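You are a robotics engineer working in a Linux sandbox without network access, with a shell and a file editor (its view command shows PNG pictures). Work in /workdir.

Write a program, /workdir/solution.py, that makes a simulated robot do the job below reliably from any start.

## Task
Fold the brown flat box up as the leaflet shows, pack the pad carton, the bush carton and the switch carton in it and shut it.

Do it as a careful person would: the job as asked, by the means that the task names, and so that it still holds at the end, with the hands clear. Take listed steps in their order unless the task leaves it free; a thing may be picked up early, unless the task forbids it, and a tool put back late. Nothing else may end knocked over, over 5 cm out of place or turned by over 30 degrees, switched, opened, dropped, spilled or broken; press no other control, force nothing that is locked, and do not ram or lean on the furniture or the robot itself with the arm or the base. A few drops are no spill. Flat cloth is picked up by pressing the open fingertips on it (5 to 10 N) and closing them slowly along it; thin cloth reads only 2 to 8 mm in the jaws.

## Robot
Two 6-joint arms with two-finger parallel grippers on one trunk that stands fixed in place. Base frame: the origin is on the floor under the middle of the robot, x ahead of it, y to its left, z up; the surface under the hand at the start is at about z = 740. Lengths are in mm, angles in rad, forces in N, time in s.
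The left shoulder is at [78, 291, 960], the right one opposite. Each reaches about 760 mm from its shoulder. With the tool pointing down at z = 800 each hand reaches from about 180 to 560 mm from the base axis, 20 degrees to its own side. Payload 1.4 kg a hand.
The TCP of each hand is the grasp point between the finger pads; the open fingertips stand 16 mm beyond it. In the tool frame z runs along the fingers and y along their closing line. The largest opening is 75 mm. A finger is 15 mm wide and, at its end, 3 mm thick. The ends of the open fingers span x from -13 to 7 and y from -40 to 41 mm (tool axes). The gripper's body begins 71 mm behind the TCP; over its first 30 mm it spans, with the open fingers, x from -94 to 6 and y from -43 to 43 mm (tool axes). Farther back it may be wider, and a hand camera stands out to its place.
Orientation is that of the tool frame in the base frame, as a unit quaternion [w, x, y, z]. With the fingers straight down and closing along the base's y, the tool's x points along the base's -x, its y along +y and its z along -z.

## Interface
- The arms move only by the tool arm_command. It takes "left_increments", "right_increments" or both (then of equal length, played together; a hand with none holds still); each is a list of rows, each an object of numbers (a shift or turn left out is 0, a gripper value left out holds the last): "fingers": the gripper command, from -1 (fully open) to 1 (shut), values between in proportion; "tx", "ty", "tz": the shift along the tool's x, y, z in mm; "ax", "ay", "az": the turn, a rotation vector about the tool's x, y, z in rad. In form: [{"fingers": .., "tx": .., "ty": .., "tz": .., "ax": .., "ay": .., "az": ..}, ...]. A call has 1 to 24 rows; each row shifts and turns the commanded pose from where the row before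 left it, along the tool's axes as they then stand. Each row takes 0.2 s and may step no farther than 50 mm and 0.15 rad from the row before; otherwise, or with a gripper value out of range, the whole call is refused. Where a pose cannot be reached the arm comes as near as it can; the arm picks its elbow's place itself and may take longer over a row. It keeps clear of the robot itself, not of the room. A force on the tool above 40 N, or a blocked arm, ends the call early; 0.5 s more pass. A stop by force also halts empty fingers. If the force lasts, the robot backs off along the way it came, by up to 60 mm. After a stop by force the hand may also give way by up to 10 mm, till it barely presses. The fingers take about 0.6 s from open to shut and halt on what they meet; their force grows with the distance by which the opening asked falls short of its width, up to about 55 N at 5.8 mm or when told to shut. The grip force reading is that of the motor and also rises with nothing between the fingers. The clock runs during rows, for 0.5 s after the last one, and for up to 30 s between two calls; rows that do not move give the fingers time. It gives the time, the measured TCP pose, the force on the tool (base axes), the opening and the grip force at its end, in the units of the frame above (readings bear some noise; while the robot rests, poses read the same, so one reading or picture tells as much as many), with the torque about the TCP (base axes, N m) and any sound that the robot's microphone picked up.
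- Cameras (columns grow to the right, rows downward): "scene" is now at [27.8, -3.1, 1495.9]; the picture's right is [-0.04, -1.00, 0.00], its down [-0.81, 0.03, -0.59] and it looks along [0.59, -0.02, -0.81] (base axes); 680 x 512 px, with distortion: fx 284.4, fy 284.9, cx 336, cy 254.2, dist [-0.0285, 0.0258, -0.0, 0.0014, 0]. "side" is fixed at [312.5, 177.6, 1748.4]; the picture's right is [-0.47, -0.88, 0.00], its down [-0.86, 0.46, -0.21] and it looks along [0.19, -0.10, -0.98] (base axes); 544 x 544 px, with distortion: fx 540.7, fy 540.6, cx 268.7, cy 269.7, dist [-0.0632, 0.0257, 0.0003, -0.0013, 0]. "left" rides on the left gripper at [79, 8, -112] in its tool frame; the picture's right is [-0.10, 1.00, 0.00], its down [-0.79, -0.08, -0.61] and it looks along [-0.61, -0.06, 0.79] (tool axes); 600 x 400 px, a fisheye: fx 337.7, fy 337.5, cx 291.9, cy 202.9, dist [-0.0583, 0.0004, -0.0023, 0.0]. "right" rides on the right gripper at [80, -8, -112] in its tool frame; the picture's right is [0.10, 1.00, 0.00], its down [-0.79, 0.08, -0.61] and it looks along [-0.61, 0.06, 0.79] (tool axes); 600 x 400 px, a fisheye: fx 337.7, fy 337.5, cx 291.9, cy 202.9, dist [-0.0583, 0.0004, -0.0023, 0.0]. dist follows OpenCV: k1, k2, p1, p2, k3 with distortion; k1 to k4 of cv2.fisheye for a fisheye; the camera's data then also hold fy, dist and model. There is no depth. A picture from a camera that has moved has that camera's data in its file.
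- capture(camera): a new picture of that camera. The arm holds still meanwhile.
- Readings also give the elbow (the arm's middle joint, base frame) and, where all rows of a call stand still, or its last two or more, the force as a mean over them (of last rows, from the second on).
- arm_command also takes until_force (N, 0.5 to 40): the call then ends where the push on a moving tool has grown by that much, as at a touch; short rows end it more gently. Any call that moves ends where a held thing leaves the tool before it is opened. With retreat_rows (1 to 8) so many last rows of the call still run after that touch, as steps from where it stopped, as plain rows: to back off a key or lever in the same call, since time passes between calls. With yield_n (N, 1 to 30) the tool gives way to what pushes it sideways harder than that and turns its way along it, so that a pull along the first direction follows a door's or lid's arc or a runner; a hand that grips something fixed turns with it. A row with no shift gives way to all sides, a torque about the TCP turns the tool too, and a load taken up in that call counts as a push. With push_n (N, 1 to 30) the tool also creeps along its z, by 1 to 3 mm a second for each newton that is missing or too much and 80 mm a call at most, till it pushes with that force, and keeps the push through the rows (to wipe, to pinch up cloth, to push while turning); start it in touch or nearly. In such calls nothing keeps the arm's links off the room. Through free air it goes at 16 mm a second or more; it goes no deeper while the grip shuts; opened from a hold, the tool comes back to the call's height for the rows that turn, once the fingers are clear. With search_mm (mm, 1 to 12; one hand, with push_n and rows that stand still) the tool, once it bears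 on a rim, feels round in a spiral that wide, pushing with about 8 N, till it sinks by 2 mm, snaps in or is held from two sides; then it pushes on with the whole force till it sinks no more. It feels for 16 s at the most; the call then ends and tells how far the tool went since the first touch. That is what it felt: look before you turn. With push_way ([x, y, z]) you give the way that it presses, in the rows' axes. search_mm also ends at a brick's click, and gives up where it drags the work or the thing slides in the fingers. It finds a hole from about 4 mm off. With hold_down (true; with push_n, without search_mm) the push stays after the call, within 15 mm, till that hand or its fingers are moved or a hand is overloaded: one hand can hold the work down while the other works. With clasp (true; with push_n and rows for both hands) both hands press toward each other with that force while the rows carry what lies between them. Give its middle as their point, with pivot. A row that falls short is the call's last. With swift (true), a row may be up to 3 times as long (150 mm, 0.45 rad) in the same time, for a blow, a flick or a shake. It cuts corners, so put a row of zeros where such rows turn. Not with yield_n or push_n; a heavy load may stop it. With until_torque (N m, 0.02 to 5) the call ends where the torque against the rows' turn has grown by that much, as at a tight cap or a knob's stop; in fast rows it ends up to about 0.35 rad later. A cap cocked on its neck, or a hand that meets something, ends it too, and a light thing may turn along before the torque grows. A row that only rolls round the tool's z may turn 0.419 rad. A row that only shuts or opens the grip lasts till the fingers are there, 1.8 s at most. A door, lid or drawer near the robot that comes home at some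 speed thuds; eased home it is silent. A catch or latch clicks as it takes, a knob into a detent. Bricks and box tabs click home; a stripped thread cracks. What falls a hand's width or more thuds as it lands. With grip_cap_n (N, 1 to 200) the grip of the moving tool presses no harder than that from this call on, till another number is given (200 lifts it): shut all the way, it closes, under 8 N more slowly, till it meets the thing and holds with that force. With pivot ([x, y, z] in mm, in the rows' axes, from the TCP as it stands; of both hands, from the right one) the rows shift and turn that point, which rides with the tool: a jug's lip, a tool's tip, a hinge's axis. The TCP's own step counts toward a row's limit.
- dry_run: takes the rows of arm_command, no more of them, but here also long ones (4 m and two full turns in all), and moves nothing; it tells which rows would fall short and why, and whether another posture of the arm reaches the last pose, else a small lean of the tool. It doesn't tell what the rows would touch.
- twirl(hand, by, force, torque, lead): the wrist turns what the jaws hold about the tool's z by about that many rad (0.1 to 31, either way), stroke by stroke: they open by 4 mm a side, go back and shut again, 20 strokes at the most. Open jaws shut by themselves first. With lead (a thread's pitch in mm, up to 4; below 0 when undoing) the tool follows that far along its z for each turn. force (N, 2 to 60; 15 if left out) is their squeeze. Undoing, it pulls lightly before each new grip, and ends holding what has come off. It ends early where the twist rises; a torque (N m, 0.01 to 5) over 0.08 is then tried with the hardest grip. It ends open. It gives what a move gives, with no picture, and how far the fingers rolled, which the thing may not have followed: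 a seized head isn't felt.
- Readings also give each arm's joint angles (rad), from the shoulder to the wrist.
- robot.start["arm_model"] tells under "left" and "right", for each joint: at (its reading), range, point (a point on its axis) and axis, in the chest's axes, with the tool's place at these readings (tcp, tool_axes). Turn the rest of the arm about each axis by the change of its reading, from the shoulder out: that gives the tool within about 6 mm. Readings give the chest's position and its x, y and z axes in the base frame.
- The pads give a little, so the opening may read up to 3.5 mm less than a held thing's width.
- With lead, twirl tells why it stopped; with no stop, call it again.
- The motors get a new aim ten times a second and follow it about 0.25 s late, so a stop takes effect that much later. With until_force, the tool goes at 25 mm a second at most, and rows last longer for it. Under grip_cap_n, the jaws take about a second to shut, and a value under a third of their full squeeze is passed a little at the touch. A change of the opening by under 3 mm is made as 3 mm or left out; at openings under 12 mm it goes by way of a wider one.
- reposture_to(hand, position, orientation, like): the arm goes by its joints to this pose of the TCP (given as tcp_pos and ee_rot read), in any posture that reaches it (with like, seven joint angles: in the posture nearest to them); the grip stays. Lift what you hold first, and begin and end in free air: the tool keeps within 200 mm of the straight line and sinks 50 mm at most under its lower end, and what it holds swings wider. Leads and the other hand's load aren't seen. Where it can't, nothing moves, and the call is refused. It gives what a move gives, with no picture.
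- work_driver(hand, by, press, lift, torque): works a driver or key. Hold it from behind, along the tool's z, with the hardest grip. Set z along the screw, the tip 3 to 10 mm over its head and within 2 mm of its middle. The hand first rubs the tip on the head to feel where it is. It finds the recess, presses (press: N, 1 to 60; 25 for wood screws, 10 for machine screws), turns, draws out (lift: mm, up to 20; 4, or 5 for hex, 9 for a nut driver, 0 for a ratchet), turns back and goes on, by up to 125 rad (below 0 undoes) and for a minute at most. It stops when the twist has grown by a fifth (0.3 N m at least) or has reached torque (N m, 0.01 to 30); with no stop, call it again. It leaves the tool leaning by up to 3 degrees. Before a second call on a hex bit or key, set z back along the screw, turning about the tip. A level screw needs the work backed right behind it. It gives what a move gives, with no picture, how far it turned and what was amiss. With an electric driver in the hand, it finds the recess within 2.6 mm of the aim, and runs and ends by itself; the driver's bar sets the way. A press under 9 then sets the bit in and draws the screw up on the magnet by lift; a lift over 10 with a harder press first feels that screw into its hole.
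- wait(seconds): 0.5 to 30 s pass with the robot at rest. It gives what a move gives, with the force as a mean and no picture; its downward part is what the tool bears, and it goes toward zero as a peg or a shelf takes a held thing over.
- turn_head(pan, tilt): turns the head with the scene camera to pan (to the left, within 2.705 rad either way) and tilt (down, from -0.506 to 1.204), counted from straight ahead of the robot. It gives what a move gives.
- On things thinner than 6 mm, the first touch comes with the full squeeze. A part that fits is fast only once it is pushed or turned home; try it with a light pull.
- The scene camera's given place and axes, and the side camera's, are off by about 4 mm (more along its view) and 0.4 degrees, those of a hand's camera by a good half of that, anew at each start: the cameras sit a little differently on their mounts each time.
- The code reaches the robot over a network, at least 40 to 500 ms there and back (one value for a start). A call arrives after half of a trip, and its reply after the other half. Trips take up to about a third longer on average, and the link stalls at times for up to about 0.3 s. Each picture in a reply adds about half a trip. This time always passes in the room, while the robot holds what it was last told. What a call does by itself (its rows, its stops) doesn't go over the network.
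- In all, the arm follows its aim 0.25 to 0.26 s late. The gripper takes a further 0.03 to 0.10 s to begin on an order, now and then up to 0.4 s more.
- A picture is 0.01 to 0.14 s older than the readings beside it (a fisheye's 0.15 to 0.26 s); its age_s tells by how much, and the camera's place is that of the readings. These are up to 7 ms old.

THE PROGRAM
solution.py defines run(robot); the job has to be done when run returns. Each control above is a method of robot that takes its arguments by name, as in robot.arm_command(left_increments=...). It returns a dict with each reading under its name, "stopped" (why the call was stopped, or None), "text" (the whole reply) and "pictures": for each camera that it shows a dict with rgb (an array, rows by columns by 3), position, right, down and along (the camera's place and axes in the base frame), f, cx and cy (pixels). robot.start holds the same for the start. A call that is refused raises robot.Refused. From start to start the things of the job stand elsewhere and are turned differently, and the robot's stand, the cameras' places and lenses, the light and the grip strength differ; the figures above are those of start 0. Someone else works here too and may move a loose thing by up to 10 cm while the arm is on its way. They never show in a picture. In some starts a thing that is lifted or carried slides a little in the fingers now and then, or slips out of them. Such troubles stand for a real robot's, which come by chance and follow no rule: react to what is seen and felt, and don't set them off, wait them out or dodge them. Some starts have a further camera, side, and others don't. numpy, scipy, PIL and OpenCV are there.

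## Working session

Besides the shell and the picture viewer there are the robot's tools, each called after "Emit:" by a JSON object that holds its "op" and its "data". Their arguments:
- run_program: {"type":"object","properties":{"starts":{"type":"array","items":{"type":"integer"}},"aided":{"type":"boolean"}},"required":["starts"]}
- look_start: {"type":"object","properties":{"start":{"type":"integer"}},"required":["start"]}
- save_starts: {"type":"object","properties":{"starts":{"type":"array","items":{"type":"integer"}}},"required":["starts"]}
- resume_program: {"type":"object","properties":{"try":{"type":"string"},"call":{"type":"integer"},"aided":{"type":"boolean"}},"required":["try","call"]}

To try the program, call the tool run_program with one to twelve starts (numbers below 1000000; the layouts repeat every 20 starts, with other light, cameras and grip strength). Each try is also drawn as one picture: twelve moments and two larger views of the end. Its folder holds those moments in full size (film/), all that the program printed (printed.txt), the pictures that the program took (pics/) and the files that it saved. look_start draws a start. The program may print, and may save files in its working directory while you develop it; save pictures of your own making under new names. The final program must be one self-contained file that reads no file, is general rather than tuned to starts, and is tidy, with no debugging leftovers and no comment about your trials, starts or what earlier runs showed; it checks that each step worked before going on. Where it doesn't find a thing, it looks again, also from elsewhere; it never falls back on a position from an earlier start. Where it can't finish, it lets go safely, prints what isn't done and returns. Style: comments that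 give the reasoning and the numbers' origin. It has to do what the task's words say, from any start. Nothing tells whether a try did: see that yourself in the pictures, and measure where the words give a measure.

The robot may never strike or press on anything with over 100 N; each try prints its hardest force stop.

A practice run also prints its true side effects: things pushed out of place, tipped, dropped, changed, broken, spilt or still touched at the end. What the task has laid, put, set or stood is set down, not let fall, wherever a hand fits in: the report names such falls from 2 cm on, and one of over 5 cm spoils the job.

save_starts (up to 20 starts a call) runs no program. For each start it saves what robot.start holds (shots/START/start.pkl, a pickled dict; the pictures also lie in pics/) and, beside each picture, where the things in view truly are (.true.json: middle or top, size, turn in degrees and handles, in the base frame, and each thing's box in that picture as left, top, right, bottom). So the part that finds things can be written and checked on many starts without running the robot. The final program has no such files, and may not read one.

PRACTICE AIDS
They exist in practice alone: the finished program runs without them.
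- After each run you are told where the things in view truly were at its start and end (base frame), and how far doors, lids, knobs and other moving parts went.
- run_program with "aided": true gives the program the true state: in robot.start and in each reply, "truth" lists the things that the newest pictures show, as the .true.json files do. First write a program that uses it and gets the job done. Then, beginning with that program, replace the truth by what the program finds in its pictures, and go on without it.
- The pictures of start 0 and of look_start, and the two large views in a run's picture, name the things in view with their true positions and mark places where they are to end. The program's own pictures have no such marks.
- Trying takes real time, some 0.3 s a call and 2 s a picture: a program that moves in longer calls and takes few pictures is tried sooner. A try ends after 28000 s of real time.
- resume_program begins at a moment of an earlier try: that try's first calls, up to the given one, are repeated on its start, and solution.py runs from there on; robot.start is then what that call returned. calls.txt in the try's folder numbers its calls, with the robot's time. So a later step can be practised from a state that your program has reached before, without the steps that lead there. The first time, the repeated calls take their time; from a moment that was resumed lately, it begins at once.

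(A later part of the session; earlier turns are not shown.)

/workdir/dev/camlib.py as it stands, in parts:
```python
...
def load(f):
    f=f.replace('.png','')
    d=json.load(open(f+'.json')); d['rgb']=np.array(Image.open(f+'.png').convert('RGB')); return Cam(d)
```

```bash
cd /workdir; cat dev/src_old/g_cell.py | sed -n 1,80p; cat /tmp/tf.py; ls runs/083*; python3 -c "
import json;d=json.load(open('shots/13/pics/'+sorted(__import__('os').listdir('shots/13/pics'))[0]));print(d)" 2>&1 | head -5; ls shots/13/pics
```

```text
# ---------------------------------------------------------------- the robot as a whole

class Cell:
    """The robot's controls, with both arms and the belief kept up to date."""

    def __init__(self, robot):
        self.robot, self.belief = robot, Belief()
        self.left, self.right = (Arm(robot.start, name, self.belief) for name in ("left", "right"))
        self.arms = (self.left, self.right)
        self.heard = ""

    def other(self, arm):
        return self.right if arm is self.left else self.left

    def read(self, reply):
        for arm in self.arms:
            arm.read(reply)
        self.heard += reply["text"]

    def move(self, paths, tries=6, **options):
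        """Takes each arm along its steps, two arms step for step together."""
        before = [dict(vars(arm)) for arm in paths]
        rows, ends = {arm: [] for arm in paths}, []
        try:
            for steps in zip(*paths.values()):
                for arm, step in zip(paths, steps):
                    rows[arm] += arm.plan(step)
                ends.append(max(map(len, rows.values())))
                for some in rows.values():
                    some += [{}] * (ends[-1] - len(some))
        except Trouble:
            for arm, state in zip(paths, before):
                vars(arm).update(state)
            raise
        for first in range(0, ends[-1], 24):
            chunk = {arm.name + "_increments": rows[arm][first:first + 24] for arm in paths}
            reply = self.robot.arm_command(**chunk, **options)
            self.read(reply)
            if not reply["stopped"] and "out of reach" not in reply["text"]:
                continue
            pressing = {arm: [arm.step] for arm in self.arms if arm not in paths and arm.force.any()}
            for arm in self.arms:
                arm.restart()
            # Card that slides between the fingers passes for a thing lost: press on and carry on.
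            row = re.search(r"row (\d+).*held thing left", reply["stopped"] or "")
            if not row or not tries:
                raise Trouble(reply["stopped"] or "out of reach")
            if pressing:
                self.move(pressing, tries - 1)
            done = np.searchsorted(ends, first + int(row[1]))
            return self.move({arm: steps[done:] for arm, steps in paths.items()}, tries - 1, **options)

    def go(self, arm, *steps, **options):
        self.move({arm: steps}, **options)

    def pause(self, seconds=0.5):
        self.read(self.robot.wait(seconds=seconds))

    def picture(self, camera):
        return Picture(self.robot.capture(camera=camera)["pictures"][camera])

    def look(self, arm=None):
        """A picture from the head or a hand, fitted to the box. Gives it, corrected, and the fit."""
        if arm is None:
            picture = self.picture("scene")
            view = HEAD, np.kron(np.eye(2), picture.axes), picture.position
        else:
            picture = self.picture(arm.name)
            arm.see_fingers(picture)
            view = ARMS[arm.name], arm.errors(arm.joints, camera=True), arm.reading[0]
        return picture, self.belief.observe(picture, *view)
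import pickle,glob,json,time
for f in sorted(glob.glob('/workdir/src/[a-f]*.py')): exec(open(f).read())
np.set_printoptions(suppress=True,precision=0)
for k in range(20):
    s=pickle.load(open(f'/workdir/shots/{k}/start.pkl','rb')); p=Picture(s['pictures']['scene']); T={}
    for f in glob.glob(f'/workdir/shots/{k}/pics/*.true.json'):
        d=json.load(open(f))
        for t in (d if isinstance(d,list) else d.get('things',d)): T[t['name']]=t
    t0=time.time(); b,sc=find_box(p,np.zeros(len(CREASES))); t=T['brown flat box']; t1=time.time()
    o='%2d'%k
    B=Belief(); B.mean[:3]=b; B.observe(p,HEAD,np.kron(np.eye(2),p.axes),p.position)
    for n in CARTONS:
        t=T[n+' carton']; q=find_carton(p,n); o+=' | %.2f'%SC+(' none' if q is None else ' %s %.0f'%(q[:2]-t['centre'][:2],wrap(2*(q[2]-t['yaw']*DEG))/2/DEG))
    print(o)
calls.txt
film
film.png
log.txt
pics
printed.txt
solution.py
{'position': [186.7, 71.7, 1087.0], 'right': [0.1024, 0.9948, 0.003], 'down': [0.7792, -0.0821, 0.6214], 'along': [0.6184, -0.0614, -0.7835], 'f': 337.7, 'cx': 291.9, 'cy': 202.9, 'fy': 337.5, 'dist': [-0.0583, 0.0004, -0.0023, 0.0], 'model': 'fisheye', 'age_s': 0.202}
000_left.json
000_left.png
000_left.true.json
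000_right.json
000_right.png
000_right.true.json
000_scene.json
000_scene.png
000_scene.true.json
000_side.json
000_side.png
000_side.true.json
```

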